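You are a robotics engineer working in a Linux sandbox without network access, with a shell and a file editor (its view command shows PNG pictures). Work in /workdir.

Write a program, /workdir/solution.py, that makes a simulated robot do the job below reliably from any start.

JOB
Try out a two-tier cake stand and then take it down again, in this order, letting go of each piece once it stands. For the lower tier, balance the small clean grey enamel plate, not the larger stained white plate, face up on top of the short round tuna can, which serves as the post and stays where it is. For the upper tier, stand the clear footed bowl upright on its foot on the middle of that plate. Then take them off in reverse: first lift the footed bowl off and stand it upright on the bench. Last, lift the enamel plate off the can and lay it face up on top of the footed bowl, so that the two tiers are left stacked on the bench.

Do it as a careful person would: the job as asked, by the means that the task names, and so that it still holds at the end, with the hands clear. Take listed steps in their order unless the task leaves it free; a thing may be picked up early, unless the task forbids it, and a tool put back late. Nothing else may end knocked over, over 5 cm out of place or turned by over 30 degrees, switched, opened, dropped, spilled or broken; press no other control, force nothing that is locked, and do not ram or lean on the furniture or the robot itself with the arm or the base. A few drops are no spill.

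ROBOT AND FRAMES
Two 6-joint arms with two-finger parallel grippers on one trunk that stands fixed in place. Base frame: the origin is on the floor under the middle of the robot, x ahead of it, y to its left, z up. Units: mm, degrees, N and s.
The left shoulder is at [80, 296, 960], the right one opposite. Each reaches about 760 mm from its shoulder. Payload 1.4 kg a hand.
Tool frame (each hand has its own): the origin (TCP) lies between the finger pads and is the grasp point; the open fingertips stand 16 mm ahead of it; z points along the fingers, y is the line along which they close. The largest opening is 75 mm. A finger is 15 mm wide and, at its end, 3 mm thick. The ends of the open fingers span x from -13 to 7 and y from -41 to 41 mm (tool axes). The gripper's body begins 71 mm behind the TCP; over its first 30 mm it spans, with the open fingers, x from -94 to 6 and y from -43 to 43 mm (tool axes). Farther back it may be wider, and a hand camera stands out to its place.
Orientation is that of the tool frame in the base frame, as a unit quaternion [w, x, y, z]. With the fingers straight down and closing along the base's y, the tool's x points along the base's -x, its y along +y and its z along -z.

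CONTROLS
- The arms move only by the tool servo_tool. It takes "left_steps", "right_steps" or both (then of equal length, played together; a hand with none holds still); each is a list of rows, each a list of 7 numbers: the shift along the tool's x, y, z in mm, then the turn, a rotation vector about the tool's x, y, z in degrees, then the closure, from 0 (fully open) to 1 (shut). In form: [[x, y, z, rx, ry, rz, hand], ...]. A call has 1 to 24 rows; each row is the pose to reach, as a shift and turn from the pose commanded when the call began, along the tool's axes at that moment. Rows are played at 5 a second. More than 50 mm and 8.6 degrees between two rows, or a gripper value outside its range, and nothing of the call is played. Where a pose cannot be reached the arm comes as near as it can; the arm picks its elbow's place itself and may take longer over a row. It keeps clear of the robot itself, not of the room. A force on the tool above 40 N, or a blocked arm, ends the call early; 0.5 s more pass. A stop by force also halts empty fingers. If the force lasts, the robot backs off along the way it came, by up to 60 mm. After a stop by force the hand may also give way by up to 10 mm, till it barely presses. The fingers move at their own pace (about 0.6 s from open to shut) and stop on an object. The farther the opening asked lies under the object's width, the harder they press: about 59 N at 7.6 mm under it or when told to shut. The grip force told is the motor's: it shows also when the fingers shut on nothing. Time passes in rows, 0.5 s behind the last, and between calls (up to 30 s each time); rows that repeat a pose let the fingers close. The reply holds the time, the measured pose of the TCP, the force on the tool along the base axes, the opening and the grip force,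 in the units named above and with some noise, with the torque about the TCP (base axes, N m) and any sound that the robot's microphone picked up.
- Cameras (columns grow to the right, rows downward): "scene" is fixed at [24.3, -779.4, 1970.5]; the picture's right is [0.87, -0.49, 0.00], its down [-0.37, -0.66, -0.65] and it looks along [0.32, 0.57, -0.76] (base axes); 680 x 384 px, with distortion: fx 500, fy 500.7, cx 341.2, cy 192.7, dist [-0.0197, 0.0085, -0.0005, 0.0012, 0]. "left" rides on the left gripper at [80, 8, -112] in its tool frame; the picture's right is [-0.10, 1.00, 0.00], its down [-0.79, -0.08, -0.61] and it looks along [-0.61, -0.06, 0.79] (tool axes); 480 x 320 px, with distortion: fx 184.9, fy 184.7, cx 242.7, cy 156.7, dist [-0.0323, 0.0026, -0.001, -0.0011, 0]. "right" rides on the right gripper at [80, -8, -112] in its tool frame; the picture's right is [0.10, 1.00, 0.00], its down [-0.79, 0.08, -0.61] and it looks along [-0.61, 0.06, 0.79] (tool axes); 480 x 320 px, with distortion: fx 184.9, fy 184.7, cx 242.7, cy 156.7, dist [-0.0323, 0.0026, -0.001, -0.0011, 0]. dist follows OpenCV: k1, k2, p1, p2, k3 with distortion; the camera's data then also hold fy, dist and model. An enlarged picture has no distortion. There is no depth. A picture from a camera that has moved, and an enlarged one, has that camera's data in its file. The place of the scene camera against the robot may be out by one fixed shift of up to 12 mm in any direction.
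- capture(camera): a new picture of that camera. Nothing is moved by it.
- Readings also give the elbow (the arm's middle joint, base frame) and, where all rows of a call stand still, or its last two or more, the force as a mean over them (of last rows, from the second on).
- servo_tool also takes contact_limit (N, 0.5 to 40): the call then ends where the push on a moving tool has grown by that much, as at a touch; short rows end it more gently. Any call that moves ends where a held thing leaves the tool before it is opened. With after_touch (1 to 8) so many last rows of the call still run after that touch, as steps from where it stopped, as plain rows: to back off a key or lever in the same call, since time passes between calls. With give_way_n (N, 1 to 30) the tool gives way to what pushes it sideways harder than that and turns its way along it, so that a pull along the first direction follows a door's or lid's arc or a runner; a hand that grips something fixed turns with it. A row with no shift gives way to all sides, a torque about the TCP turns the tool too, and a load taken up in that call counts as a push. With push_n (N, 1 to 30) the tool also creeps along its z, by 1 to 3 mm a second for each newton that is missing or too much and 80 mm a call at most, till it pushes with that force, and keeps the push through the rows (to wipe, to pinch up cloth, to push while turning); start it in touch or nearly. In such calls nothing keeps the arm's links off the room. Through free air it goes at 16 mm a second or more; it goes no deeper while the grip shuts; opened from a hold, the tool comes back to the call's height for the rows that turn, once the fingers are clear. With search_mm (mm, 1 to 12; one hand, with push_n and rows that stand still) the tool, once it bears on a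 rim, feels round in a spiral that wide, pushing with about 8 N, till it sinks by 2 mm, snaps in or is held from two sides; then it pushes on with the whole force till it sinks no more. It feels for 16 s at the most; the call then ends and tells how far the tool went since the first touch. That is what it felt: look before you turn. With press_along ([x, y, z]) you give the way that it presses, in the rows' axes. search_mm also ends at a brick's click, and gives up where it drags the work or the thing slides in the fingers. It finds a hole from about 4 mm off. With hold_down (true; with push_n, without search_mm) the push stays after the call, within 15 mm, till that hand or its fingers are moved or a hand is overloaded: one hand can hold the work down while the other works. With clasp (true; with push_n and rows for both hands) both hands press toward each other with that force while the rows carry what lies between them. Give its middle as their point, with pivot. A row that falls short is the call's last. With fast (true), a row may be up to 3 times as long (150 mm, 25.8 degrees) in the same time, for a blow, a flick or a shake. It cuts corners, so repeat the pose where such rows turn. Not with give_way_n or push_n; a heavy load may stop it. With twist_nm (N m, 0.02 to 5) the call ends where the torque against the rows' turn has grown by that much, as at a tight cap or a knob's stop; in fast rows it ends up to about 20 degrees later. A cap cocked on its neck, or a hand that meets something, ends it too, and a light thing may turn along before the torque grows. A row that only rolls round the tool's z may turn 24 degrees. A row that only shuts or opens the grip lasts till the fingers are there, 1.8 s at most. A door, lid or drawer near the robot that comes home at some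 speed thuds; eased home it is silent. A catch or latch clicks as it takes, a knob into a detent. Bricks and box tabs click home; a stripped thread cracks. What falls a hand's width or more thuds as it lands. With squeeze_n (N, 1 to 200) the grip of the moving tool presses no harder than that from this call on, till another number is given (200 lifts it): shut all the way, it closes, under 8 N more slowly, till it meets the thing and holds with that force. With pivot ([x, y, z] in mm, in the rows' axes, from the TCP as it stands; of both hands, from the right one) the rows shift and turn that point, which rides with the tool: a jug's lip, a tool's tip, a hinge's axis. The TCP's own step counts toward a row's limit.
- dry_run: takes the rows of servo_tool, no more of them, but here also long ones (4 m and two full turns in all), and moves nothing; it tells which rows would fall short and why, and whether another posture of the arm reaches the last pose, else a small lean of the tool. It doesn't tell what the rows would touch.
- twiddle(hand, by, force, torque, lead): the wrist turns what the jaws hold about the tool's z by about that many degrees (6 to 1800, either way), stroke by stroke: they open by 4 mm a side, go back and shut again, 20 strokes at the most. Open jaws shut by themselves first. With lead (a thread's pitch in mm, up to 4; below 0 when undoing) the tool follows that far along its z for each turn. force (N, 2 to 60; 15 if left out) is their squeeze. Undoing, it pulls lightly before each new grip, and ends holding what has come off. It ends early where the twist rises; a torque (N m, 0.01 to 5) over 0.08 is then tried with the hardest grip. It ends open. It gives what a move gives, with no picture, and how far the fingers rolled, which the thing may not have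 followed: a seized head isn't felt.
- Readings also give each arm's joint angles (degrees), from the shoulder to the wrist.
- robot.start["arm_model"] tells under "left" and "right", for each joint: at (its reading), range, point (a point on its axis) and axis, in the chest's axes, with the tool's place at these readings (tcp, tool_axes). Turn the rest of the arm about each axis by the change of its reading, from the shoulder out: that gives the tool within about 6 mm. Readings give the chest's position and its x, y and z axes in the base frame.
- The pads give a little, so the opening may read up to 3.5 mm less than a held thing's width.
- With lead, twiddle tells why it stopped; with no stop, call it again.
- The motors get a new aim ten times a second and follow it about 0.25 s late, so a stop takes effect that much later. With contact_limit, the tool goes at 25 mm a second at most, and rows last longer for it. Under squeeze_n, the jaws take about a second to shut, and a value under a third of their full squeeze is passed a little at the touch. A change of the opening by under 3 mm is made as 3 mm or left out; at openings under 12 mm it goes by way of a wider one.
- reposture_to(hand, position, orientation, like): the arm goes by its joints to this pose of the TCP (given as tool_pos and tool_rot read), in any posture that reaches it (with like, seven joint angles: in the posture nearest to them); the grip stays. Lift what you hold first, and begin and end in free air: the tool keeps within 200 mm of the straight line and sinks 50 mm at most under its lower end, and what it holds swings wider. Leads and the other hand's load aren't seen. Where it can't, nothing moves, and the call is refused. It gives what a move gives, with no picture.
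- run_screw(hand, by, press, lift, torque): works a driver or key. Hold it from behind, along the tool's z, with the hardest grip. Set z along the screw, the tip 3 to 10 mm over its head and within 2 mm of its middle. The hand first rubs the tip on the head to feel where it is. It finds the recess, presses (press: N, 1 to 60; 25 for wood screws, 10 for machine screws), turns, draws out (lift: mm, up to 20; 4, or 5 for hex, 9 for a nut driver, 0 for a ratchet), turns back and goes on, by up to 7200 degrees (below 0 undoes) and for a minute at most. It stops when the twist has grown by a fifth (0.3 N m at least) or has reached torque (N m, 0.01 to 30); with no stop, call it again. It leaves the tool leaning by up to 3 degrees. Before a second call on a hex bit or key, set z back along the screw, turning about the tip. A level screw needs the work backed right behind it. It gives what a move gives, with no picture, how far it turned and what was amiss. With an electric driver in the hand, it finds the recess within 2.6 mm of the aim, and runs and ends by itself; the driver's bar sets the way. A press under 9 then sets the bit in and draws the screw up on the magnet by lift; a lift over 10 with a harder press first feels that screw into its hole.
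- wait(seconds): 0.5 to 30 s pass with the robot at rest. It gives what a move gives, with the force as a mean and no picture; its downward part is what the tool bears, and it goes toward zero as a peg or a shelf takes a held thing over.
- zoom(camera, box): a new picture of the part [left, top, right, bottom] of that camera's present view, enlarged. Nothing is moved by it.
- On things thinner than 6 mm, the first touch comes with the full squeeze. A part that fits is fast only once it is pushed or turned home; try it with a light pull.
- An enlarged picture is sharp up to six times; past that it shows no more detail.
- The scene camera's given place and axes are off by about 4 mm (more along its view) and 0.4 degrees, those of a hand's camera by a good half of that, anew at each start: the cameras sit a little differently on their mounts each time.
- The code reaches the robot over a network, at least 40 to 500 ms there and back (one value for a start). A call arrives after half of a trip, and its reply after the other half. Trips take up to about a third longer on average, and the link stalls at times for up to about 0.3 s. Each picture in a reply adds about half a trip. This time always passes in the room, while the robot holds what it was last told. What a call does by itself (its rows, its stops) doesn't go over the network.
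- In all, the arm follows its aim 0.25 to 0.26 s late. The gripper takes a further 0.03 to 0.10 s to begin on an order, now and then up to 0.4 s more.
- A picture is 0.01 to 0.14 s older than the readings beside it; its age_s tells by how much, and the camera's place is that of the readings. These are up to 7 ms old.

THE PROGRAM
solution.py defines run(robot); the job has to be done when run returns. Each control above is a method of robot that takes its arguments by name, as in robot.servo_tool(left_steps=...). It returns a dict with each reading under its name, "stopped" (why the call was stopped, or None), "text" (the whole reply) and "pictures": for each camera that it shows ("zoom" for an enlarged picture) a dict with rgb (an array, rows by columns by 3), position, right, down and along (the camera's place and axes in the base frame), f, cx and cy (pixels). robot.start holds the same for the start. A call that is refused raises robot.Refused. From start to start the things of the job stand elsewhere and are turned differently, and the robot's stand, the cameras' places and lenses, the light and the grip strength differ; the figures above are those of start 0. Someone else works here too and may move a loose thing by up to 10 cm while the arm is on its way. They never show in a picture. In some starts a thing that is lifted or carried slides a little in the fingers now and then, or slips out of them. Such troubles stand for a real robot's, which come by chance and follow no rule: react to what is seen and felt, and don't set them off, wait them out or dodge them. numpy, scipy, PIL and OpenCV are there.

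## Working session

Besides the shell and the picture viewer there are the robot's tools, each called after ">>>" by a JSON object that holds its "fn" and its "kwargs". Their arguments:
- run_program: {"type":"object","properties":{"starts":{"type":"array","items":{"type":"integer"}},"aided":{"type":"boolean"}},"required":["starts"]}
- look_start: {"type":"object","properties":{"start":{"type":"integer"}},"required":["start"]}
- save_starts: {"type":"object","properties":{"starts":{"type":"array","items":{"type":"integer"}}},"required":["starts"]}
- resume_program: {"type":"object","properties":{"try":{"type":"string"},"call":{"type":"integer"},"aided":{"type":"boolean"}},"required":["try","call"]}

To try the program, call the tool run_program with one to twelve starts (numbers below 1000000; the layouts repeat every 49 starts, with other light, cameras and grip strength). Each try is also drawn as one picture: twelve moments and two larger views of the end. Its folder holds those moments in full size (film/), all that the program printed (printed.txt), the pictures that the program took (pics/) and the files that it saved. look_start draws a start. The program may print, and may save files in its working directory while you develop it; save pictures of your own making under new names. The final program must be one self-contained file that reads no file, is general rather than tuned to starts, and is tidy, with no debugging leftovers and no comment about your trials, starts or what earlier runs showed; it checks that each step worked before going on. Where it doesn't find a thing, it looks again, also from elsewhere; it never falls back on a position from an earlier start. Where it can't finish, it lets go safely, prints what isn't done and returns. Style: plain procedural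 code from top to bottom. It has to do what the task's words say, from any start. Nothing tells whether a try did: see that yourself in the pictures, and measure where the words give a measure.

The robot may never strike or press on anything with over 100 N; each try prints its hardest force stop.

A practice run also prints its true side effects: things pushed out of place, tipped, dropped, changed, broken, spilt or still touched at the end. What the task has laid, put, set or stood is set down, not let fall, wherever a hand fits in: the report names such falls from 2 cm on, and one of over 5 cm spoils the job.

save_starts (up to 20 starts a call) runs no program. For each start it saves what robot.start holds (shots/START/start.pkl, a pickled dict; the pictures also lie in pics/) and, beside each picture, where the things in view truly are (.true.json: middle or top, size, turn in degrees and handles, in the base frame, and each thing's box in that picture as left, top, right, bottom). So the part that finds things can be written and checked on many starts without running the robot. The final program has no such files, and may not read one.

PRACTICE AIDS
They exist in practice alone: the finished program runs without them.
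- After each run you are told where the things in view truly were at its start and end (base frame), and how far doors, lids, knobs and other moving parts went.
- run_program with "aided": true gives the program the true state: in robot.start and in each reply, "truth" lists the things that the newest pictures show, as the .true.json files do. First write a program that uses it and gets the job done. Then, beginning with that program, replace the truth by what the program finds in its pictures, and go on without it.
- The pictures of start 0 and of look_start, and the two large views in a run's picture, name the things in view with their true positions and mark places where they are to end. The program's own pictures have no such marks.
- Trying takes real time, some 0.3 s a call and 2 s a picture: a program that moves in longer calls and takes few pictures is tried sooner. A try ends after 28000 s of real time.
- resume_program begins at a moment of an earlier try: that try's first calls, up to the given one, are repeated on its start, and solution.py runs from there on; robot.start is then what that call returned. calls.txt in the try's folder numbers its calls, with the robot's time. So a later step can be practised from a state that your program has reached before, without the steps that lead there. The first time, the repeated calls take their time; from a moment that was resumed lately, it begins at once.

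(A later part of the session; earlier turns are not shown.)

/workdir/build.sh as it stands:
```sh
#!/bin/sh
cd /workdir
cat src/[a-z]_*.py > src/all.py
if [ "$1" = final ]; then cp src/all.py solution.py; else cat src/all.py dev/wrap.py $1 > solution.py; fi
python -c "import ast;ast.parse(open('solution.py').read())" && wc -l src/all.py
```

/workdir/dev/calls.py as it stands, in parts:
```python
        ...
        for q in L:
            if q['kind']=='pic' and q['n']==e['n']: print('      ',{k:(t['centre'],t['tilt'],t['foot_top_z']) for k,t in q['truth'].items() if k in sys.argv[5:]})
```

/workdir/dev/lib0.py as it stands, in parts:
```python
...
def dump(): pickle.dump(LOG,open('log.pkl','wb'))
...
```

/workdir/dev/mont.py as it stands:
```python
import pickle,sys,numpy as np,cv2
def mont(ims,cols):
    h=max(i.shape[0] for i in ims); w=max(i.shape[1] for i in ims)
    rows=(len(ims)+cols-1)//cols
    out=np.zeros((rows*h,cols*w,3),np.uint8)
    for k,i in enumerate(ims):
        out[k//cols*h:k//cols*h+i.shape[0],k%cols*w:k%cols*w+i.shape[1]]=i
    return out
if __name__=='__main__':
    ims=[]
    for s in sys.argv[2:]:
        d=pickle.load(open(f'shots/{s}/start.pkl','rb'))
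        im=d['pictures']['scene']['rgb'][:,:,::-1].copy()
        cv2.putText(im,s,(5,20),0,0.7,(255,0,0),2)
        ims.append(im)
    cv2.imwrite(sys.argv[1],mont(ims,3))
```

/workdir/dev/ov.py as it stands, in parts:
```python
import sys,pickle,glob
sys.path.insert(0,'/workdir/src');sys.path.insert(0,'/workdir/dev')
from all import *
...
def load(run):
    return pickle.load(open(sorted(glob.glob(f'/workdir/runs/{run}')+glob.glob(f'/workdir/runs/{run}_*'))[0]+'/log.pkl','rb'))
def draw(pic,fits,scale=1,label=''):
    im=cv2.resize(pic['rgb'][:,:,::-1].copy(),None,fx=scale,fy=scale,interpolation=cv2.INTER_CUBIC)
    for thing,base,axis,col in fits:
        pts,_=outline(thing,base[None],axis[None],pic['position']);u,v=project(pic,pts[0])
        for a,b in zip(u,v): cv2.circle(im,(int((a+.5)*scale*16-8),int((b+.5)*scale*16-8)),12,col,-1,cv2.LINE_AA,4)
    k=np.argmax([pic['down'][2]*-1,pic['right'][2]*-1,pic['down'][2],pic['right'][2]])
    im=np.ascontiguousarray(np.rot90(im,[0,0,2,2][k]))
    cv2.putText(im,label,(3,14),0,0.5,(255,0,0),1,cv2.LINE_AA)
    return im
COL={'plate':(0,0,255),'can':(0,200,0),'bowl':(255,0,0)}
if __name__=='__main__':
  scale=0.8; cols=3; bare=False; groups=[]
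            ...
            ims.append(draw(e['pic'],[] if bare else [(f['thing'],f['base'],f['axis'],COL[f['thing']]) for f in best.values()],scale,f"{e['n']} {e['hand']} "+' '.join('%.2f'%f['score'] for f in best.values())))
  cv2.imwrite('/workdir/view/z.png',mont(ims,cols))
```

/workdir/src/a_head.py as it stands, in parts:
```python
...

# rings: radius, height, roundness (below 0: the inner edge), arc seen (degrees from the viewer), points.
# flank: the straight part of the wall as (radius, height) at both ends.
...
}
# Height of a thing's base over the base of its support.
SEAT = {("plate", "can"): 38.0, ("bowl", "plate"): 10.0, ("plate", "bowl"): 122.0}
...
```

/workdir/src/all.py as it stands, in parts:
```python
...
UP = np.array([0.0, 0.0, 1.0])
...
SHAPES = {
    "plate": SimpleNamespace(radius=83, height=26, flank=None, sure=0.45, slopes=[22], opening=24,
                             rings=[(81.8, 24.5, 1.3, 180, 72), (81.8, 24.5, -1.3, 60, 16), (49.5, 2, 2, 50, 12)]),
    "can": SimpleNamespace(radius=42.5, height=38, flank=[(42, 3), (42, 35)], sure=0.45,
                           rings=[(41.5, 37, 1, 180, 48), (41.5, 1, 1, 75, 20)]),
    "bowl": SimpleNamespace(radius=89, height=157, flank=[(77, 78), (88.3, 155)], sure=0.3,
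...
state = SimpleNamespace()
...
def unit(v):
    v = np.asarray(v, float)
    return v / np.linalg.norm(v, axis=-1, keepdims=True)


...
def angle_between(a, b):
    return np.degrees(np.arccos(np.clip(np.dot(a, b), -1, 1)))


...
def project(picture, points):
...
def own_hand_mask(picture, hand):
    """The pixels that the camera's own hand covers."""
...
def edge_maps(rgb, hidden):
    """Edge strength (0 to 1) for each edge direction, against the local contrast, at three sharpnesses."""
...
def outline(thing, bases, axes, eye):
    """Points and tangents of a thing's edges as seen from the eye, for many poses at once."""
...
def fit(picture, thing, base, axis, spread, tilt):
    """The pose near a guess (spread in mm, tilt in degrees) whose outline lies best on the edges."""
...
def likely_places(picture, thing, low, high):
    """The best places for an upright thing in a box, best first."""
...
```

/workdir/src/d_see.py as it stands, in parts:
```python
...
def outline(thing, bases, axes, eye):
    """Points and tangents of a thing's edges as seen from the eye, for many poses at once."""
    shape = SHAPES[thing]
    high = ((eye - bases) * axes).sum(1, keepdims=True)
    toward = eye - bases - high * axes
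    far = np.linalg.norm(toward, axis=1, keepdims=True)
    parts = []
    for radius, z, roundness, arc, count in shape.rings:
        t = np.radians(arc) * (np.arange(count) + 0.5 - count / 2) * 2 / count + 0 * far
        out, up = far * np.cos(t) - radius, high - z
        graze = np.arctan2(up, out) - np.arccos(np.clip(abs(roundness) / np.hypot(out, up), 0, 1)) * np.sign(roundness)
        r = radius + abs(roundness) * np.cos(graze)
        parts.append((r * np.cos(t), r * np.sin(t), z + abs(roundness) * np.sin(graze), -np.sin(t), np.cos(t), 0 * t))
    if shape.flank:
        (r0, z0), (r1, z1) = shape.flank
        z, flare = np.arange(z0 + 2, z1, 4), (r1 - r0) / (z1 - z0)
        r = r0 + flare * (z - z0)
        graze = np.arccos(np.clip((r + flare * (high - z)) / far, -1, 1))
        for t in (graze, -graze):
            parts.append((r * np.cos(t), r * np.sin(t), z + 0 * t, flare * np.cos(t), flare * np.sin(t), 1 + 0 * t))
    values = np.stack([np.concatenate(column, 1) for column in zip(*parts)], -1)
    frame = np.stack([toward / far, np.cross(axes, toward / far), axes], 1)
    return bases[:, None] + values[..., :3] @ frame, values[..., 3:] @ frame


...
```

>>> {"fn": "run_program", "kwargs": {"starts": [2,4,5,7,9,11,20,26], "aided": true}}

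```text
start 2: the program ran to its end; ended at 95 s after 41 calls; force stops 0; side effects: none; picture: runs/027_start2/film.png
truly, at the start (base frame, mm): enamel plate middle [538.0, 322.0, 913.0], turned -6.0 degrees; can of tuna middle [496.0, 156.0, 919.0], turned -173.0 degrees; footed trifle bowl middle [557.0, -203.0, 978.0], turned -61.0 degrees; tiled bench top [810.0, 170.0, 900.0], turned -90.0 degrees; cutlery drawer middle [636.0, -155.0, 746.0], slid to 0.1 (shut 0.0, open 380.0); towel drawer middle [636.0, 495.0, 746.0], slid to 0.0 (shut 0.0, open 380.0)
truly, at the end (base frame, mm): enamel plate middle [538.0, 322.0, 913.0], turned -6.0 degrees; can of tuna middle [496.0, 156.0, 919.0], turned -173.0 degrees; footed trifle bowl middle [557.0, -203.0, 978.0], turned -61.0 degrees; tiled bench top [810.0, 170.0, 900.0], turned -90.0 degrees
truly, parts that move: cutlery drawer slides from 0 (shut) to 380 (open) mm: 0.1 at the start, 0.1 to 0.1 on the way, 0.1 at the end; towel drawer slides from 0 (shut) to 380 (open) mm: 0 at the start, 0 to 0 on the way, 0 at the end
[11] plan_move plate left side -1 slope 22 bearings [ -5. -20.] merit 1.57
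[16] plan_move bowl right side -1 slope 22 bearings [15. 40.] merit 1.14
calls 41 time 95.2 cpu 4

start 4: the program ran to its end; ended at 102 s after 43 calls; force stops 0; side effects: none; picture: runs/027_start4/film.png
truly, at the start (base frame, mm): enamel plate middle [470.0, 200.0, 913.0], turned 55.0 degrees; can of tuna middle [437.0, -22.0, 919.0], turned 120.0 degrees; footed trifle bowl middle [523.0, -327.0, 978.0], turned 6.0 degrees; tiled bench top [760.0, 20.0, 900.0], turned -90.0 degrees; towel drawer middle [586.0, 345.0, 746.0], slid to 0.0 (shut 0.0, open 380.0); cutlery drawer middle [586.0, -305.0, 746.0], slid to 0.1 (shut 0.0, open 380.0); mug middle [700.0, 320.0, 947.0], turned -120.0 degrees; mug middle [710.0, -280.0, 947.0], turned 110.0 degrees
truly, at the end (base frame, mm): enamel plate middle [470.0, 200.0, 913.0], turned 55.0 degrees; can of tuna middle [437.0, -22.0, 919.0], turned 120.0 degrees; footed trifle bowl middle [523.0, -327.0, 978.0], turned 6.0 degrees; tiled bench top [760.0, 20.0, 900.0], turned -90.0 degrees
truly, parts that move: towel drawer slides from 0 (shut) to 380 (open) mm: 0 at the start, 0 to 0 on the way, 0 at the end; cutlery drawer slides from 0 (shut) to 380 (open) mm: 0.1 at the start, 0.1 to 0.1 on the way, 0.1 at the end
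[11] plan_move plate left side -1 slope 22 bearings [-35. -35.] merit 1.55
[16] plan_move bowl right side 1 slope 40 bearings [ 0. 35.] merit 1.41
calls 43 time 102.2 cpu 4

start 5: the program ran to its end; ended at 99 s after 43 calls; force stops 0; side effects: none; picture: runs/027_start5/film.png
truly, at the start (base frame, mm): enamel plate middle [496.0, 265.0, 913.0], turned 101.0 degrees; can of tuna middle [430.0, 7.0, 919.0], turned -110.0 degrees; footed trifle bowl middle [538.0, -255.0, 978.0], turned 85.0 degrees; tiled bench top [760.0, 20.0, 900.0], turned -90.0 degrees; towel drawer middle [586.0, 345.0, 746.0], slid to 0.0 (shut 0.0, open 380.0); cutlery drawer middle [586.0, -305.0, 746.0], slid to 0.1 (shut 0.0, open 380.0); mug middle [700.0, 320.0, 947.0], turned -120.0 degrees; mug middle [710.0, -280.0, 947.0], turned 110.0 degrees
truly, at the end (base frame, mm): enamel plate middle [496.0, 265.0, 913.0], turned 101.0 degrees; can of tuna middle [430.0, 7.0, 919.0], turned -110.0 degrees; footed trifle bowl middle [538.0, -255.0, 978.0], turned 85.0 degrees; tiled bench top [760.0, 20.0, 900.0], turned -90.0 degrees
truly, parts that move: towel drawer slides from 0 (shut) to 380 (open) mm: 0 at the start, 0 to 0 on the way, 0 at the end; cutlery drawer slides from 0 (shut) to 380 (open) mm: 0.1 at the start, 0.1 to 0.1 on the way, 0.1 at the end; toaster browning dial turns from 0 (shut) to 250 (open) degrees: 100 at the start, 100 to 100 on the way, 100 at the end
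[11] plan_move plate left side -1 slope 22 bearings [-20. -25.] merit 1.55
[16] plan_move bowl right side 1 slope 40 bearings [ 5. 40.] merit 1.41
calls 43 time 98.7 cpu 4

start 7: the program ran to its end; ended at 95 s after 39 calls; force stops 0; side effects: none; picture: runs/027_start7/film.png
truly, at the start (base frame, mm): enamel plate middle [456.0, 175.0, 913.0], turned 2.0 degrees; can of tuna middle [550.0, -53.0, 919.0], turned -59.0 degrees; footed trifle bowl middle [499.0, -318.0, 978.0], turned -126.0 degrees; tiled bench top [760.0, -30.0, 900.0], turned -90.0 degrees; towel drawer middle [586.0, 295.0, 746.0], slid to 0.0 (shut 0.0, open 380.0); mug middle [700.0, 270.0, 947.0], turned -120.0 degrees
truly, at the end (base frame, mm): enamel plate middle [456.0, 175.0, 913.0], turned 2.0 degrees; can of tuna middle [550.0, -53.0, 919.0], turned -59.0 degrees; footed trifle bowl middle [499.0, -318.0, 978.0], turned -126.0 degrees; tiled bench top [760.0, -30.0, 900.0], turned -90.0 degrees
truly, parts that move: towel drawer slides from 0 (shut) to 380 (open) mm: 0 at the start, 0 to 0 on the way, 0 at the end; cutlery drawer slides from 0 (shut) to 380 (open) mm: 0.1 at the start, 0.1 to 0.1 on the way, 0.1 at the end
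[7] plan_move plate left side -1 slope 22 bearings [-35. -35.] merit 1.55
[12] plan_move bowl right side -1 slope 40 bearings [10. 15.] merit 1.41
calls 39 time 94.8 cpu 4

start 9: the program ran to its end; ended at 12 s after 8 calls; force stops 0; side effects: none; picture: runs/027_start9/film.png
truly, at the start (base frame, mm): enamel plate middle [382.0, 226.0, 913.0], turned -92.0 degrees; can of tuna middle [514.0, 66.0, 919.0], turned -4.0 degrees; footed trifle bowl middle [445.0, -142.0, 978.0], turned -83.0 degrees; tiled bench top [710.0, 70.0, 900.0], turned -90.0 degrees; mug middle [650.0, 370.0, 947.0], turned -120.0 degrees; towel drawer middle [536.0, 395.0, 746.0], slid to 0.0 (shut 0.0, open 380.0); cereal bowl middle [670.0, 150.0, 934.0], turned -90.0 degrees
truly, at the end (base frame, mm): enamel plate middle [382.0, 226.0, 913.0], turned -92.0 degrees; can of tuna middle [514.0, 66.0, 919.0], turned -4.0 degrees; footed trifle bowl middle [445.0, -142.0, 978.0], turned -83.0 degrees; tiled bench top [710.0, 70.0, 900.0], turned -90.0 degrees; cereal bowl middle [670.0, 150.0, 934.0], turned -90.0 degrees; teaspoon middle [670.0, -50.0, 907.0], turned -5.0 degrees
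truly, parts that move: towel drawer slides from 0 (shut) to 380 (open) mm: 0 at the start, 0 to 0 on the way, 0 at the end
[7] plan_move plate right side -1 slope 22 bearings [20.  0.] merit 1.47
[8] TROUBLE in survey/bowl/travel : the right hand was stopped: it fell short
Traceback (most recent call last):
  File "solution.py", line 868, in run
    try: _run(_Spy(robot))
         ~~~~^^^^^^^^^^^^^
  File "solution.py", line 886, in _run
    go_to(plan.hand,grip_poses(t,tp(t),plan.grip,plan.bearings[0])[2]); set_opening(plan.hand,SHAPES[t].opening)
    ~~~~~^^^^^^^^^^^^^^^^^^^^^^^^^^^^^^^^^^^^^^^^^^^^^^^^^^^^^^^^^^^^^
  File "solution.py", line 628, in go_to
    travel(hand, *pose)
    ~~~~~~^^^^^^^^^^^^^
  File "solution.py", line 843, in g
    out=f(*a,**k)
  File "solution.py", line 268, in travel
    send(hand, route)
    ~~~~^^^^^^^^^^^^^
  File "solution.py", line 197, in send
    raise Trouble(f"the {hand} hand was stopped: {reply['stopped'] or 'it fell short'}")
<run_path>.Trouble: the right hand was stopped: it fell short
calls 8 time 11.6 cpu 2

start 11: the program ran to its end; ended at 92 s after 39 calls; force stops 0; side effects: none; picture: runs/027_start11/film.png
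truly, at the start (base frame, mm): enamel plate middle [509.0, 195.0, 913.0], turned 61.0 degrees; can of tuna middle [409.0, -66.0, 919.0], turned 95.0 degrees; footed trifle bowl middle [473.0, -327.0, 978.0], turned -53.0 degrees; tiled bench top [760.0, 20.0, 900.0], turned -90.0 degrees; towel drawer middle [586.0, 345.0, 746.0], slid to 0.0 (shut 0.0, open 380.0); mug middle [700.0, 320.0, 947.0], turned -120.0 degrees
truly, at the end (base frame, mm): enamel plate middle [509.0, 195.0, 913.0], turned 61.0 degrees; can of tuna middle [409.0, -66.0, 919.0], turned 95.0 degrees; footed trifle bowl middle [473.0, -327.0, 978.0], turned -53.0 degrees; tiled bench top [760.0, 20.0, 900.0], turned -90.0 degrees
truly, parts that move: towel drawer slides from 0 (shut) to 380 (open) mm: 0 at the start, 0 to 0 on the way, 0 at the end; cutlery drawer slides from 0 (shut) to 380 (open) mm: 0.1 at the start, 0.1 to 0.1 on the way, 0.1 at the end
[7] plan_move plate left side -1 slope 22 bearings [-25. -35.] merit 1.56
[12] plan_move bowl right side 1 slope 40 bearings [ 0. 30.] merit 1.41
calls 39 time 91.7 cpu 4

start 20: the program ran to its end; ended at 112 s after 41 calls; force stops 0; side effects: none; picture: runs/027_start20/film.png
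truly, at the start (base frame, mm): enamel plate middle [457.0, 87.0, 913.0], turned 99.0 degrees; can of tuna middle [537.0, -102.0, 919.0], turned 99.0 degrees; footed trifle bowl middle [403.0, -292.0, 978.0], turned 164.0 degrees; tiled bench top [710.0, -30.0, 900.0], turned -90.0 degrees; mug middle [650.0, 270.0, 947.0], turned -120.0 degrees; towel drawer middle [536.0, 295.0, 746.0], slid to 0.0 (shut 0.0, open 380.0); cutlery drawer middle [536.0, -355.0, 746.0], slid to 0.1 (shut 0.0, open 380.0); toaster browning dial middle [682.0, 500.0, 938.0], turned to 100.0 degrees (shut 0.0, open 250.0)
truly, at the end (base frame, mm): enamel plate middle [457.0, 87.0, 913.0], turned 99.0 degrees; can of tuna middle [537.0, -102.0, 919.0], turned 99.0 degrees; footed trifle bowl middle [403.0, -292.0, 978.0], turned 164.0 degrees; tiled bench top [710.0, -30.0, 900.0], turned -90.0 degrees
truly, parts that move: towel drawer slides from 0 (shut) to 380 (open) mm: 0 at the start, 0 to 0 on the way, 0 at the end; cutlery drawer slides from 0 (shut) to 380 (open) mm: 0.1 at the start, 0.1 to 0.1 on the way, 0.1 at the end; toaster browning dial turns from 0 (shut) to 250 (open) degrees: 100 at the start, 100 to 100 on the way, 100 at the end; kitchen scale tare button slides from 0 (shut) to 2 (open) mm: -0 at the start, -0 to -0 on the way, -0 at the end
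[7] plan_move plate left side -1 slope 22 bearings [-45. -45.] merit 1.56
[12] plan_move bowl right side -1 slope 40 bearings [ 5. 20.] merit 1.43
calls 41 time 111.5 cpu 4

start 26: the program ran to its end; ended at 116 s after 45 calls; force stops 0; side effects: none; picture: runs/027_start26/film.png
truly, at the start (base frame, mm): enamel plate middle [511.0, 112.0, 913.0], turned -20.0 degrees; can of tuna middle [624.0, -240.0, 919.0], turned -63.0 degrees; footed trifle bowl middle [560.0, -400.0, 978.0], turned -90.0 degrees; tiled bench top [810.0, -130.0, 900.0], turned -90.0 degrees; towel drawer middle [636.0, 195.0, 746.0], slid to 0.0 (shut 0.0, open 380.0); cutlery drawer middle [636.0, -455.0, 746.0], slid to 0.1 (shut 0.0, open 380.0)
truly, at the end (base frame, mm): enamel plate middle [511.0, 112.0, 913.0], turned -20.0 degrees; can of tuna middle [624.0, -240.0, 919.0], turned -63.0 degrees; footed trifle bowl middle [560.0, -400.0, 978.0], turned -90.0 degrees; tiled bench top [810.0, -130.0, 900.0], turned -90.0 degrees
truly, parts that move: towel drawer slides from 0 (shut) to 380 (open) mm: 0 at the start, 0 to 0 on the way, 0 at the end; cutlery drawer slides from 0 (shut) to 380 (open) mm: 0.1 at the start, 0.1 to 0.1 on the way, 0.1 at the end; toaster browning dial turns from 0 (shut) to 250 (open) degrees: 100 at the start, 100 to 100 on the way, 100 at the end; kettle lid turns from 0 (shut) to 82 (open) degrees: -0 at the start, -0 to -0 on the way, -0 at the end; toaster lever slides from 0 (shut) to 76 (open) mm: -0 at the start, -0 to -0 on the way, -0 at the end
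[11] plan_move plate left side -1 slope 22 bearings [-25. -40.] merit 1.58
[16] plan_move bowl right side -1 slope 40 bearings [-20. -20.] merit 1.38
calls 45 time 115.7 cpu 4
```

```bash
cd /workdir && cat > dev/data.py <<'E'
import sys
sys.path.insert(0,'/workdir/dev')
from ov import *
np.set_printoptions(precision=1,suppress=True,linewidth=220)
def pics(pattern):
    for d in sorted(glob.glob(f'/workdir/runs/{pattern}*')):
        for e in pickle.load(open(d+'/log.pkl','rb')):
            if e['kind']=='pic': e['run']=d.split('/')[-1]; yield e
def upright(pic,im=None):
    im=pic['rgb'][:,:,::-1] if im is None else im
    a=np.degrees(np.arctan2(pic['right'][2],-pic['down'][2]))
    h,w=im.shape[:2]
    return cv2.warpAffine(np.ascontiguousarray(im),cv2.getRotationMatrix2D((w/2,h/2),a,1),(w,h),flags=cv2.INTER_CUBIC)
E
python - <<'E'
import sys
sys.path.insert(0,'/workdir/dev')
from data import *
ims=[]
for e in pics('027'):
    if e['stage']==['watch','bowl']:
        c=np.array(e['truth']['bowl']['centre']);d=c-e['pic']['position'];el=np.degrees(np.arctan2(-d[2],np.hypot(*d[:2])))
        if el<18:
            im=upright(e['pic'])[:,80:400];im=cv2.resize(im,None,fx=1.5,fy=1.5,interpolation=cv2.INTER_CUBIC);cv2.putText(im,e['run']+' %d'%e['n'],(3,14),0,0.5,(255,0,0),1);ims.append(im)
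print(len(ims));cv2.imwrite('view/z.png',mont(ims[:6],3))
E
python dev/calls.py 027_start9 right 1 8;python dev/calls.py 027_start9 left 7 8; python - <<'E'
import sys
sys.path.insert(0,'/workdir/dev')
from data import *
L=load('027_start9');print([e['r'] for e in L if e['kind']=='call'][-1])
E
```

```text
7
1 servo p [ 235.  -460.5 1034.5] p-cmd [0.1 0.1 0. ] rot [0. 0. 0.] w 75.0 F [0.2, 0.1, -0.2] M [-0.02, -0.03, -0.02]
3 servo p [ 279.2 -211.4 1143.5] p-cmd [-0.9 -0.8 -5.2] rot [-0.5  0.9  0.4] w 5.9 F [-0.1, -1.8, -1.7] M [0.02, 0.06, 0.09]
8 servo p [ 343.6   84.4 1061.8] p-cmd [ 63.5 295.  -86.9] rot [-49.2 -28.1  55.3] w 5.9 F [-0.9, -5.2, -2.1] M [0.0, 0.07, 0.0]
8 servo p [ 279.6  211.4 1144.3] p-cmd [-0.5  0.8 -4.4] rot [ 0.3  1.3 -0.1] w 5.9 F [0.8, 0.4, -1.7] M [0.0, 0.04, -0.06]
{'stopped': None, 'time': 11.6, 'left_tool_pos': [279.6, 211.4, 1144.3], 'left_tool_rot': [0.306, 0.043, 0.951, -0.012], 'left_force': [0.8, 0.4, -1.7], 'left_moment': [0.0, 0.04, -0.06], 'left_width': 5.9, 'left_grip_force': 0.1, 'left_joint angles': [27.8, -17.7, 0.0, 83.5, 80.7, 103.2, 18.6], 'left_elbow': [7.0, 328.0, 1210.9], 'right_tool_pos': [343.6, 84.4, 1061.8], 'right_tool_rot': [0.436, -0.582, 0.645, -0.233], 'right_force': [-0.9, -5.2, -2.1], 'right_moment': [0.0, 0.07, 0.0], 'right_width': 5.9, 'right_grip_force': 0.1, 'right_joint angles': [70.0, 20.9, 0.0, 81.3, 34.7, 135.4, -33.0], 'right_elbow': [99.1, -193.2, 1207.0], 'right hand out of reach, approached as far as the arm can': 'row 15 (row 15: the arm would meet the other arm; short by 9.0 mm and 2.0 degrees)', "right joints allow a turn about the tool's z of": [0.0, -80.0], 'chest position': [0.2, -0.0, 959.9], 'chest axes': [[1.0, 0.0, 0.0], [0.0, 1.0, 0.0], [0.0, 0.0, 1.0]]}
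```

View /workdir/view/z.png

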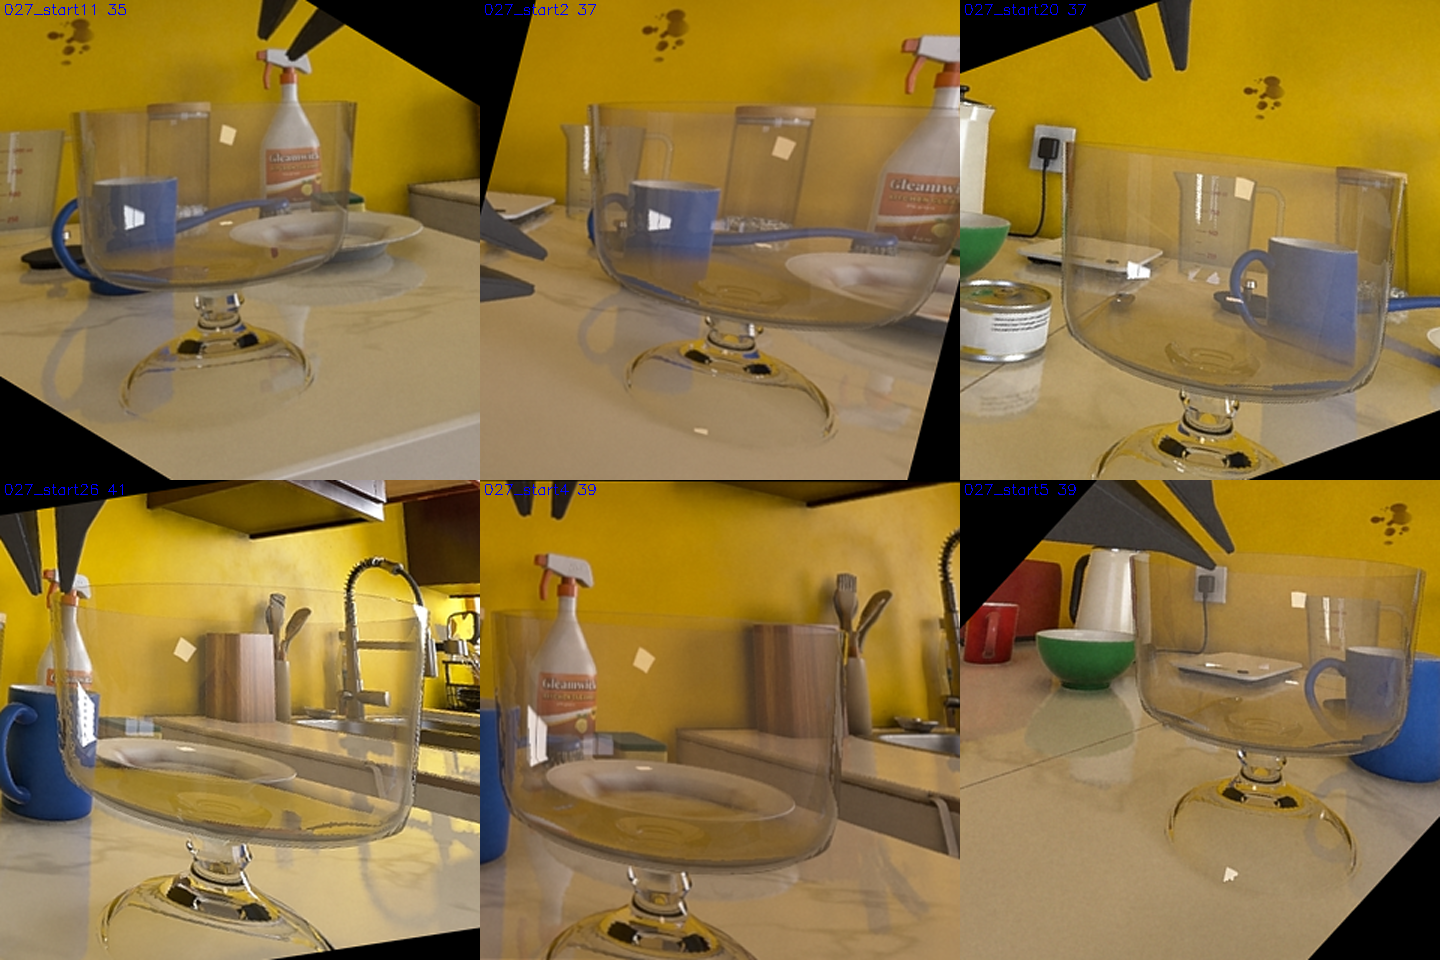

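```bash
cd /workdir && cat > dev/lab.py <<'E'
import sys,time
sys.path.insert(0,'/workdir/dev')
from data import *
import all as A
def prep(e):
    state.reading=e['reading'];p=dict(e['pic']);p['edges']=edge_maps(p['rgb'],own_hand_mask(p,e['hand']));return p
def tbase(e,t):
    T=e['truth'][t];return np.r_[T['centre'][:2],T['foot_top_z'][0]]
def strong(p,t,b,n=4):
    best=None
    lo=b-[48,48,48];hi=b+[49,49,49]
    for g in likely_places(p,t,lo,hi)[:3]+[b]:
        s=fit(p,t,g,UP,14,4)
        if best is None or s.score>best.score: best=s
    s=fit(p,t,best.base,best.axis,6,2)
    return s if s.score>best.score else best
if __name__=='__main__':
    out={}
    for t in sys.argv[1:]:
      for e in pics('027'):
        if e['stage'][-1]==t and t in e['truth']:
            p=prep(e);b=tbase(e,t);s=strong(p,t,b);eye=p['position']
            m=0.6*SHAPES[t].height
            d=b+m*UP-eye;el=np.degrees(np.arctan2(-d[2],np.hypot(*d[:2])));ds=s.base+m*s.axis-eye
            print(e['run'][9:],e['n'],e['stage'][0][:4],t,e['hand'][0],'R %.0f el %.0f dR %.1f lean %.1f raydev %.1f h %.0f score %.2f'%(np.linalg.norm(d),el,np.linalg.norm(ds)-np.linalg.norm(d),angle_between(s.axis,UP),angle_between(unit(d),unit(ds)),s.height,s.score))
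            out[e['run'],e['n']]=(t,s.base,s.axis,s.score)
    try: old=pickle.load(open('/workdir/dev/labels.pkl','rb'))
    except: old={}
    old.update(out);pickle.dump(old,open('/workdir/dev/labels.pkl','wb'))
E
time python dev/lab.py plate can bowl
```

```text
11 5 surv plate l R 454 el 37 dR 1.4 lean 2.7 raydev 2.5 h 896 score 0.72
11 10 far plate l R 278 el 29 dR -3.4 lean 4.0 raydev 2.2 h 897 score 0.62
11 38 watc plate l R 330 el 26 dR -5.9 lean 2.8 raydev 3.1 h 903 score 0.75
2 9 surv plate l R 482 el 34 dR 9.7 lean 2.5 raydev 3.2 h 891 score 0.75
2 14 far plate l R 277 el 29 dR 13.6 lean 3.8 raydev 1.9 h 899 score 0.76
2 40 watc plate l R 283 el 27 dR 13.4 lean 2.3 raydev 1.9 h 894 score 0.75
20 5 surv plate l R 436 el 39 dR 0.5 lean 1.1 raydev 0.5 h 896 score 0.70
20 10 far plate l R 278 el 29 dR -1.8 lean 0.7 raydev 0.1 h 901 score 0.65
20 40 watc plate l R 377 el 26 dR -0.7 lean 0.5 raydev 0.8 h 896 score 0.70
26 9 surv plate l R 467 el 36 dR -2.6 lean 2.3 raydev 1.3 h 900 score 0.71
26 14 far plate l R 277 el 29 dR 2.8 lean 2.3 raydev 1.4 h 892 score 0.66
26 44 watc plate l R 328 el 26 dR 1.2 lean 1.3 raydev 1.0 h 894 score 0.73
4 9 surv plate l R 421 el 41 dR 2.5 lean 1.9 raydev 2.1 h 897 score 0.70
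4 14 far plate l R 278 el 29 dR -1.4 lean 1.6 raydev 1.2 h 899 score 0.67
4 42 watc plate l R 380 el 26 dR 6.8 lean 2.2 raydev 1.1 h 893 score 0.71
5 9 surv plate l R 441 el 38 dR 9.9 lean 4.1 raydev 0.5 h 893 score 0.73
5 14 far plate l R 278 el 29 dR 11.2 lean 4.2 raydev 2.2 h 884 score 0.68
5 42 watc plate l R 386 el 26 dR 13.1 lean 2.8 raydev 1.2 h 897 score 0.69
7 5 surv plate l R 415 el 41 dR -3.2 lean 4.5 raydev 4.2 h 897 score 0.70
7 10 far plate l R 278 el 29 dR -13.0 lean 6.5 raydev 2.6 h 896 score 0.58
7 38 watc plate l R 401 el 26 dR -8.3 lean 5.8 raydev 2.3 h 902 score 0.71
9 5 surv plate l R 358 el 50 dR 1.8 lean 1.4 raydev 1.5 h 897 score 0.55
11 6 surv can r R 406 el 41 dR 2.2 lean 0.6 raydev 2.2 h 908 score 0.74
11 19 watc can r R 356 el 26 dR -7.4 lean 2.8 raydev 2.9 h 919 score 0.70
11 23 watc can l R 303 el 34 dR -1.3 lean 1.9 raydev 4.7 h 915 score 0.69
2 10 surv can l R 442 el 37 dR 31.6 lean 6.2 raydev 2.1 h 895 score 0.73
2 23 watc can r R 385 el 26 dR 0.2 lean 3.5 raydev 0.6 h 919 score 0.67
2 26 watc can l R 325 el 34 dR 28.9 lean 7.3 raydev 2.1 h 886 score 0.67
20 6 surv can r R 486 el 33 dR 9.7 lean 3.8 raydev 1.3 h 903 score 0.69
20 20 watc can r R 387 el 26 dR -1.0 lean 6.4 raydev 1.7 h 916 score 0.71
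20 25 watc can l R 289 el 34 dR -7.1 lean 2.6 raydev 1.0 h 914 score 0.67
26 10 surv can r R 543 el 29 dR -1.1 lean 2.6 raydev 1.9 h 915 score 0.73
26 24 watc can r R 319 el 26 dR -9.3 lean 3.0 raydev 2.1 h 911 score 0.72
26 29 watc can l R 366 el 34 dR -0.3 lean 2.5 raydev 0.8 h 915 score 0.72
4 10 surv can r R 443 el 37 dR 4.8 lean 4.8 raydev 0.1 h 912 score 0.73
4 24 watc can r R 342 el 26 dR 1.0 lean 6.0 raydev 3.8 h 897 score 0.70
4 28 watc can l R 337 el 34 dR -0.6 lean 4.0 raydev 1.5 h 910 score 0.70
5 10 surv can l R 444 el 37 dR 28.3 lean 3.0 raydev 3.0 h 883 score 0.70
5 24 watc can r R 330 el 27 dR -4.2 lean 6.9 raydev 2.1 h 920 score 0.72
5 28 watc can l R 292 el 34 dR 24.7 lean 2.9 raydev 0.8 h 879 score 0.66
7 6 surv can r R 512 el 31 dR 1.3 lean 1.0 raydev 2.5 h 916 score 0.77
7 19 watc can r R 288 el 26 dR -1.8 lean 1.4 raydev 3.4 h 912 score 0.71
7 23 watc can l R 320 el 34 dR 1.4 lean 5.2 raydev 5.7 h 919 score 0.66
9 6 surv can l R 479 el 34 dR 0.4 lean 3.7 raydev 1.3 h 916 score 0.71
11 7 surv bowl r R 390 el 30 dR -5.8 lean 3.0 raydev 2.1 h 904 score 0.46
11 15 far bowl r R 267 el 35 dR -3.2 lean 1.7 raydev 1.5 h 901 score 0.31
11 27 watc bowl r R 310 el 34 dR -3.5 lean 3.2 raydev 1.4 h 898 score 0.49
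11 31 watc bowl l R 363 el 24 dR -3.1 lean 2.8 raydev 5.7 h 927 score 0.47
11 35 watc bowl r R 397 el 8 dR 7.3 lean 3.0 raydev 0.9 h 895 score 0.49
2 11 surv bowl r R 449 el 25 dR -6.4 lean 3.2 raydev 0.9 h 925 score 0.42
2 19 far bowl r R 244 el 27 dR 19.7 lean 3.4 raydev 4.1 h 919 score 0.30
2 29 watc bowl r R 385 el 34 dR -1.3 lean 4.2 raydev 0.2 h 916 score 0.48
2 33 watc bowl l R 349 el 24 dR 31.8 lean 8.1 raydev 3.3 h 914 score 0.45
2 37 watc bowl r R 319 el 9 dR 1.6 lean 4.0 raydev 0.2 h 886 score 0.46
20 7 surv bowl r R 324 el 37 dR -6.4 lean 4.0 raydev 2.0 h 898 score 0.50
20 15 far bowl r R 270 el 34 dR -0.3 lean 5.9 raydev 2.4 h 903 score 0.38
20 29 watc bowl r R 299 el 34 dR 9.1 lean 5.0 raydev 0.4 h 901 score 0.49
20 33 watc bowl l R 310 el 25 dR -2.4 lean 2.9 raydev 2.6 h 909 score 0.37
20 37 watc bowl r R 325 el 9 dR 1.3 lean 4.9 raydev 3.2 h 886 score 0.55
26 11 surv bowl r R 484 el 24 dR 1.5 lean 3.3 raydev 0.6 h 899 score 0.47
26 19 far bowl r R 271 el 34 dR -7.9 lean 2.9 raydev 3.2 h 905 score 0.39
26 33 watc bowl r R 322 el 34 dR -6.2 lean 3.8 raydev 3.2 h 904 score 0.51
26 37 watc bowl l R 310 el 25 dR 25.3 lean 9.3 raydev 1.6 h 929 score 0.44
26 41 watc bowl r R 298 el 7 dR 6.4 lean 4.3 raydev 1.0 h 908 score 0.37
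4 11 surv bowl r R 432 el 27 dR 6.2 lean 4.9 raydev 3.4 h 897 score 0.45
4 19 far bowl r R 268 el 35 dR 12.9 lean 5.6 raydev 3.5 h 883 score 0.31
4 31 watc bowl r R 298 el 34 dR 5.3 lean 2.2 raydev 0.6 h 900 score 0.50
4 35 watc bowl l R 394 el 24 dR 34.1 lean 6.3 raydev 1.5 h 919 score 0.41
4 39 watc bowl r R 329 el 9 dR 7.3 lean 4.0 raydev 2.1 h 888 score 0.47
5 11 surv bowl r R 435 el 27 dR 6.1 lean 4.8 raydev 0.5 h 894 score 0.44
5 19 far bowl r R 268 el 35 dR -30.2 lean 4.5 raydev 1.6 h 918 score 0.31
5 31 watc bowl r R 397 el 34 dR 9.4 lean 4.9 raydev 1.7 h 886 score 0.47
5 35 watc bowl l R 321 el 24 dR 0.7 lean 6.0 raydev 1.0 h 926 score 0.41
5 39 watc bowl r R 284 el 8 dR 15.2 lean 6.4 raydev 3.2 h 901 score 0.47
7 7 surv bowl r R 409 el 28 dR -7.5 lean 3.4 raydev 3.2 h 902 score 0.47
7 15 far bowl r R 270 el 34 dR -5.7 lean 2.8 raydev 2.5 h 900 score 0.36
7 27 watc bowl r R 364 el 34 dR -2.3 lean 3.9 raydev 2.9 h 896 score 0.49
7 31 watc bowl l R 402 el 24 dR 29.9 lean 5.2 raydev 6.0 h 941 score 0.44
7 35 watc bowl r R 317 el 9 dR -3.4 lean 5.0 raydev 1.8 h 886 score 0.52
9 7 surv bowl r R 364 el 32 dR 10.0 lean 3.0 raydev 4.0 h 891 score 0.47
real	2m35.759s
user	2m32.963s
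sys	0m2.612s
```

```bash
cd /workdir && cat > dev/show.py <<'E'
import sys
sys.path.insert(0,'/workdir/dev')
from lab import *
def canon(pic,centre,axis,half,size=480,aspect=1.0):
    eye=pic['position'];z=unit(centre-eye);d=np.linalg.norm(centre-eye);down=unit(-axis-z*np.dot(-axis,z));right=np.cross(down,z)
    H=int(size*aspect);f=size/2*d/half
    v,u=np.mgrid[0:H,0:size].astype(float)
    P=eye+z+((u-size/2)/f)[...,None]*right+((v-H/2)/f)[...,None]*down
    U,V=project(pic,eye+(P-eye)*300)
    im=cv2.remap(np.ascontiguousarray(pic['rgb'][:,:,::-1]),U.astype(np.float32),V.astype(np.float32),cv2.INTER_CUBIC)
    return im,dict(position=eye,right=right,down=down,along=z,f=f,cx=size/2,cy=H/2)
def dots(im,view,t,base,axis,col):
    pts,_=outline(t,base[None],axis[None],view['position']);u,v=project(view,pts[0])
    for a,b in zip(u,v): cv2.circle(im,(int(a*16),int(b*16)),14,col,-1,cv2.LINE_AA,4)
if __name__=='__main__':
    lab=pickle.load(open('/workdir/dev/labels.pkl','rb'));want=[a.split(':') for a in sys.argv[1:]];ims=[]
    for e in pics('027'):
        if [e['run'][9:],str(e['n'])] in want:
            t,base,axis,sc=lab[e['run'],e['n']];S=SHAPES[t]
            im,view=canon(e['pic'],base+0.55*S.height*axis,axis,S.radius*1.22,480,{'can':0.85,'plate':0.65,'bowl':1.15}[t]);dots(im,view,t,base,axis,(0,0,255))
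            cv2.putText(im,e['run'][9:]+':%d'%e['n'],(3,14),0,0.5,(255,0,0),1);ims.append(im)
    cv2.imwrite('/workdir/view/z.png',mont(ims,3))
E
python dev/show.py 11:19 11:23 2:26 20:25 26:24 7:19
```

```text
(no output)
```

View /workdir/view/z.png

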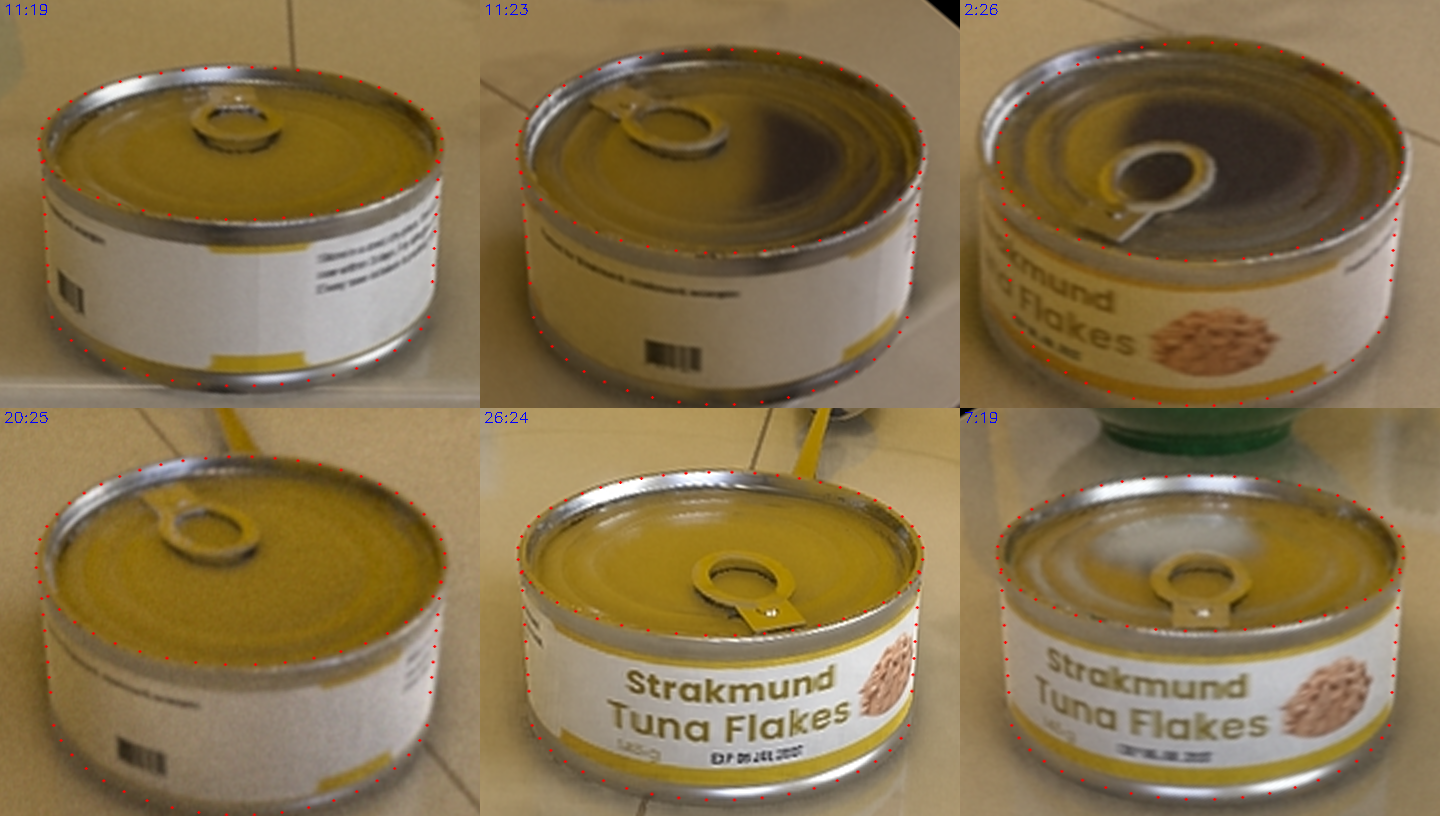

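```bash
cd /workdir && python dev/show.py 11:27 2:33 20:37 26:19 7:27 5:19
```

```text
(no output)
```

View /workdir/view/z.png

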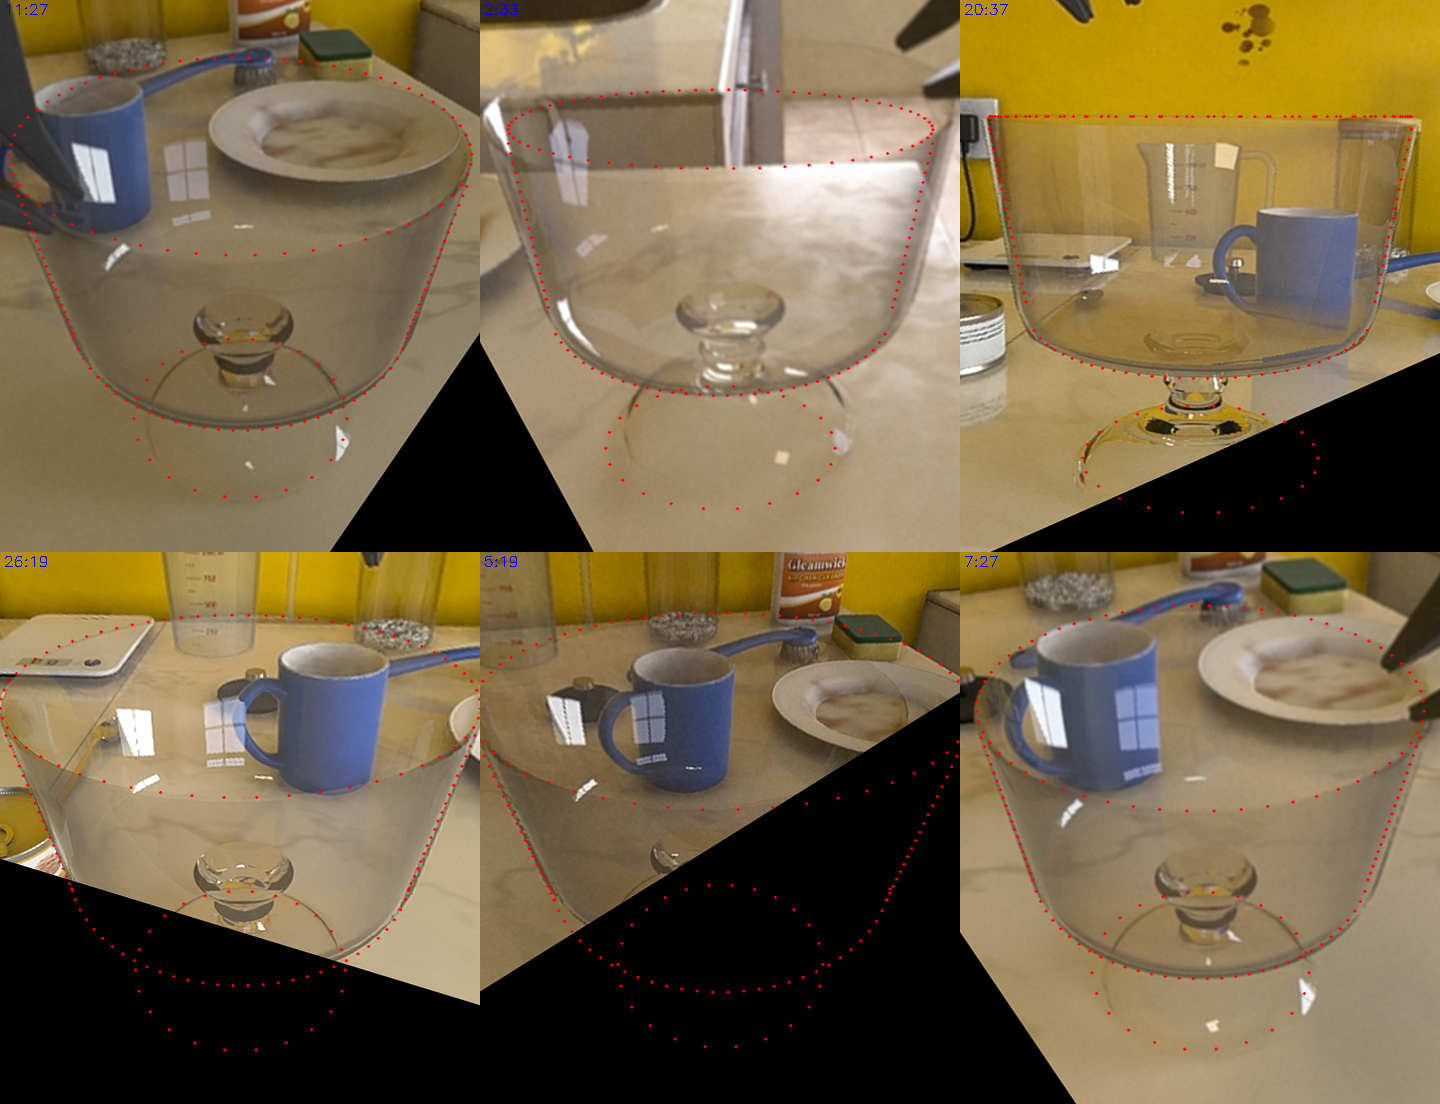

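```bash
cd /workdir && python - <<'E'
def sub(f,a,b):
    s=open(f).read(); assert a in s,(f,a); open(f,'w').write(s.replace(a,b))
s=open('src/a_head.py').read()
a=s.index('# rings: radius');b=s.index('# Height of a thing')
s=s[:a]+'''# rings: radius, height, roundness (below 0: the inner edge), arc seen (degrees from the viewer), points a side.
# flanks: straight parts of the wall, as radius and height at both ends.
SHAPES = {
    "plate": SimpleNamespace(
        radius=83, height=26, sure=0.45, slopes=[22], opening=24, flanks=[],
        rings=[(81.8, 24.5, 1.3, 0, 180, 36), (81.8, 24.5, -1.3, 0, 60, 8), (49.5, 2, 2, 0, 50, 6)]),
    "can": SimpleNamespace(
        radius=42.5, height=38, sure=0.45, flanks=[(41.8, 3, 41.8, 35)],
        rings=[(41.6, 37.1, 0.9, 70, 180, 18), (41.3, 37.1, -0.9, 0, 70, 9), (41.8, 33.7, 0, 0, 75, 9),
               (41.8, 4.2, 0, 0, 75, 9), (41.5, 1, 1, 0, 75, 7), (39.3, 33.5, 0, 110, 180, 7)]),
    "bowl": SimpleNamespace(
        radius=89, height=157, sure=0.3, slopes=[50, 40, 30, 22], opening=45, flanks=[(77, 78, 88.3, 155)],
        rings=[(87.5, 157, 0, 0, 180, 32), (63, 76, 14, 0, 70, 16), (55.5, 1, 0, 0, 180, 12)]),
}
'''+s[b:]
open('src/a_head.py','w').write(s)
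sub('src/d_see.py','''    for radius, z, roundness, arc, count in shape.rings:
        t = np.radians(arc) * (np.arange(count) + 0.5 - count / 2) * 2 / count + 0 * far
''','''    for radius, z, roundness, first, last, count in shape.rings:
        t = np.radians(first + (last - first) * (np.arange(count) + 0.5) / count)
        t = np.r_[t, -t] + 0 * far
''')
sub('src/d_see.py','''    if shape.flank:
        (r0, z0), (r1, z1) = shape.flank
''','''    for r0, z0, r1, z1 in shape.flanks:
''')
E
./build.sh; cat > dev/rz.py <<'E'
import sys
sys.path.insert(0,'/workdir/dev')
from show import *
t=sys.argv[1];lab=pickle.load(open('/workdir/dev/labels.pkl','rb'))
S=SHAPES[t];groups={}
for e in pics('027'):
    k=(e['run'],e['n'])
    if k in lab and lab[k][0]==t and (t!='bowl' or e['stage'][0]!='far'):
        _,base,axis,sc=lab[k];p=prep(e);eye=p['position'];b=tbase(e,t);m=.6*S.height
        dR=np.linalg.norm(base+m*axis-eye)-np.linalg.norm(b+m*UP-eye)
        if abs(dR)>16: continue
        c=base+0.55*S.height*axis;d=eye-c;el=np.degrees(np.arcsin(unit(d)@axis))
        E=p['edges'][0].max(0);q=dict(p,rgb=np.repeat((np.clip(E,0,1)*255).astype(np.uint8)[...,None],3,2))
        im,view=canon(q,c,axis,S.radius*1.22,480,{'can':0.85,'plate':0.65,'bowl':1.15}[t]);dots(im,view,t,base,axis,(0,0,255))
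        groups.setdefault(0,[]).append((el,np.linalg.norm(d),im))
g=sorted(groups[0],key=lambda x:x[0]);print([(round(a),round(b)) for a,b,_ in g])
cv2.imwrite('/workdir/view/z.png',mont([x[2] for x in g[::max(1,len(g)//6)]][:6],3))
E
python dev/rz.py bowl
```

```text
805 src/all.py
[(7, 306), (9, 300), (10, 406), (12, 338), (12, 328), (13, 323), (13, 316), (20, 325), (21, 362), (23, 445), (25, 489), (25, 310), (28, 442), (28, 444), (29, 405), (31, 388), (32, 388), (34, 378), (34, 312), (34, 308), (35, 320), (36, 311), (36, 367), (36, 411), (39, 323)]
```

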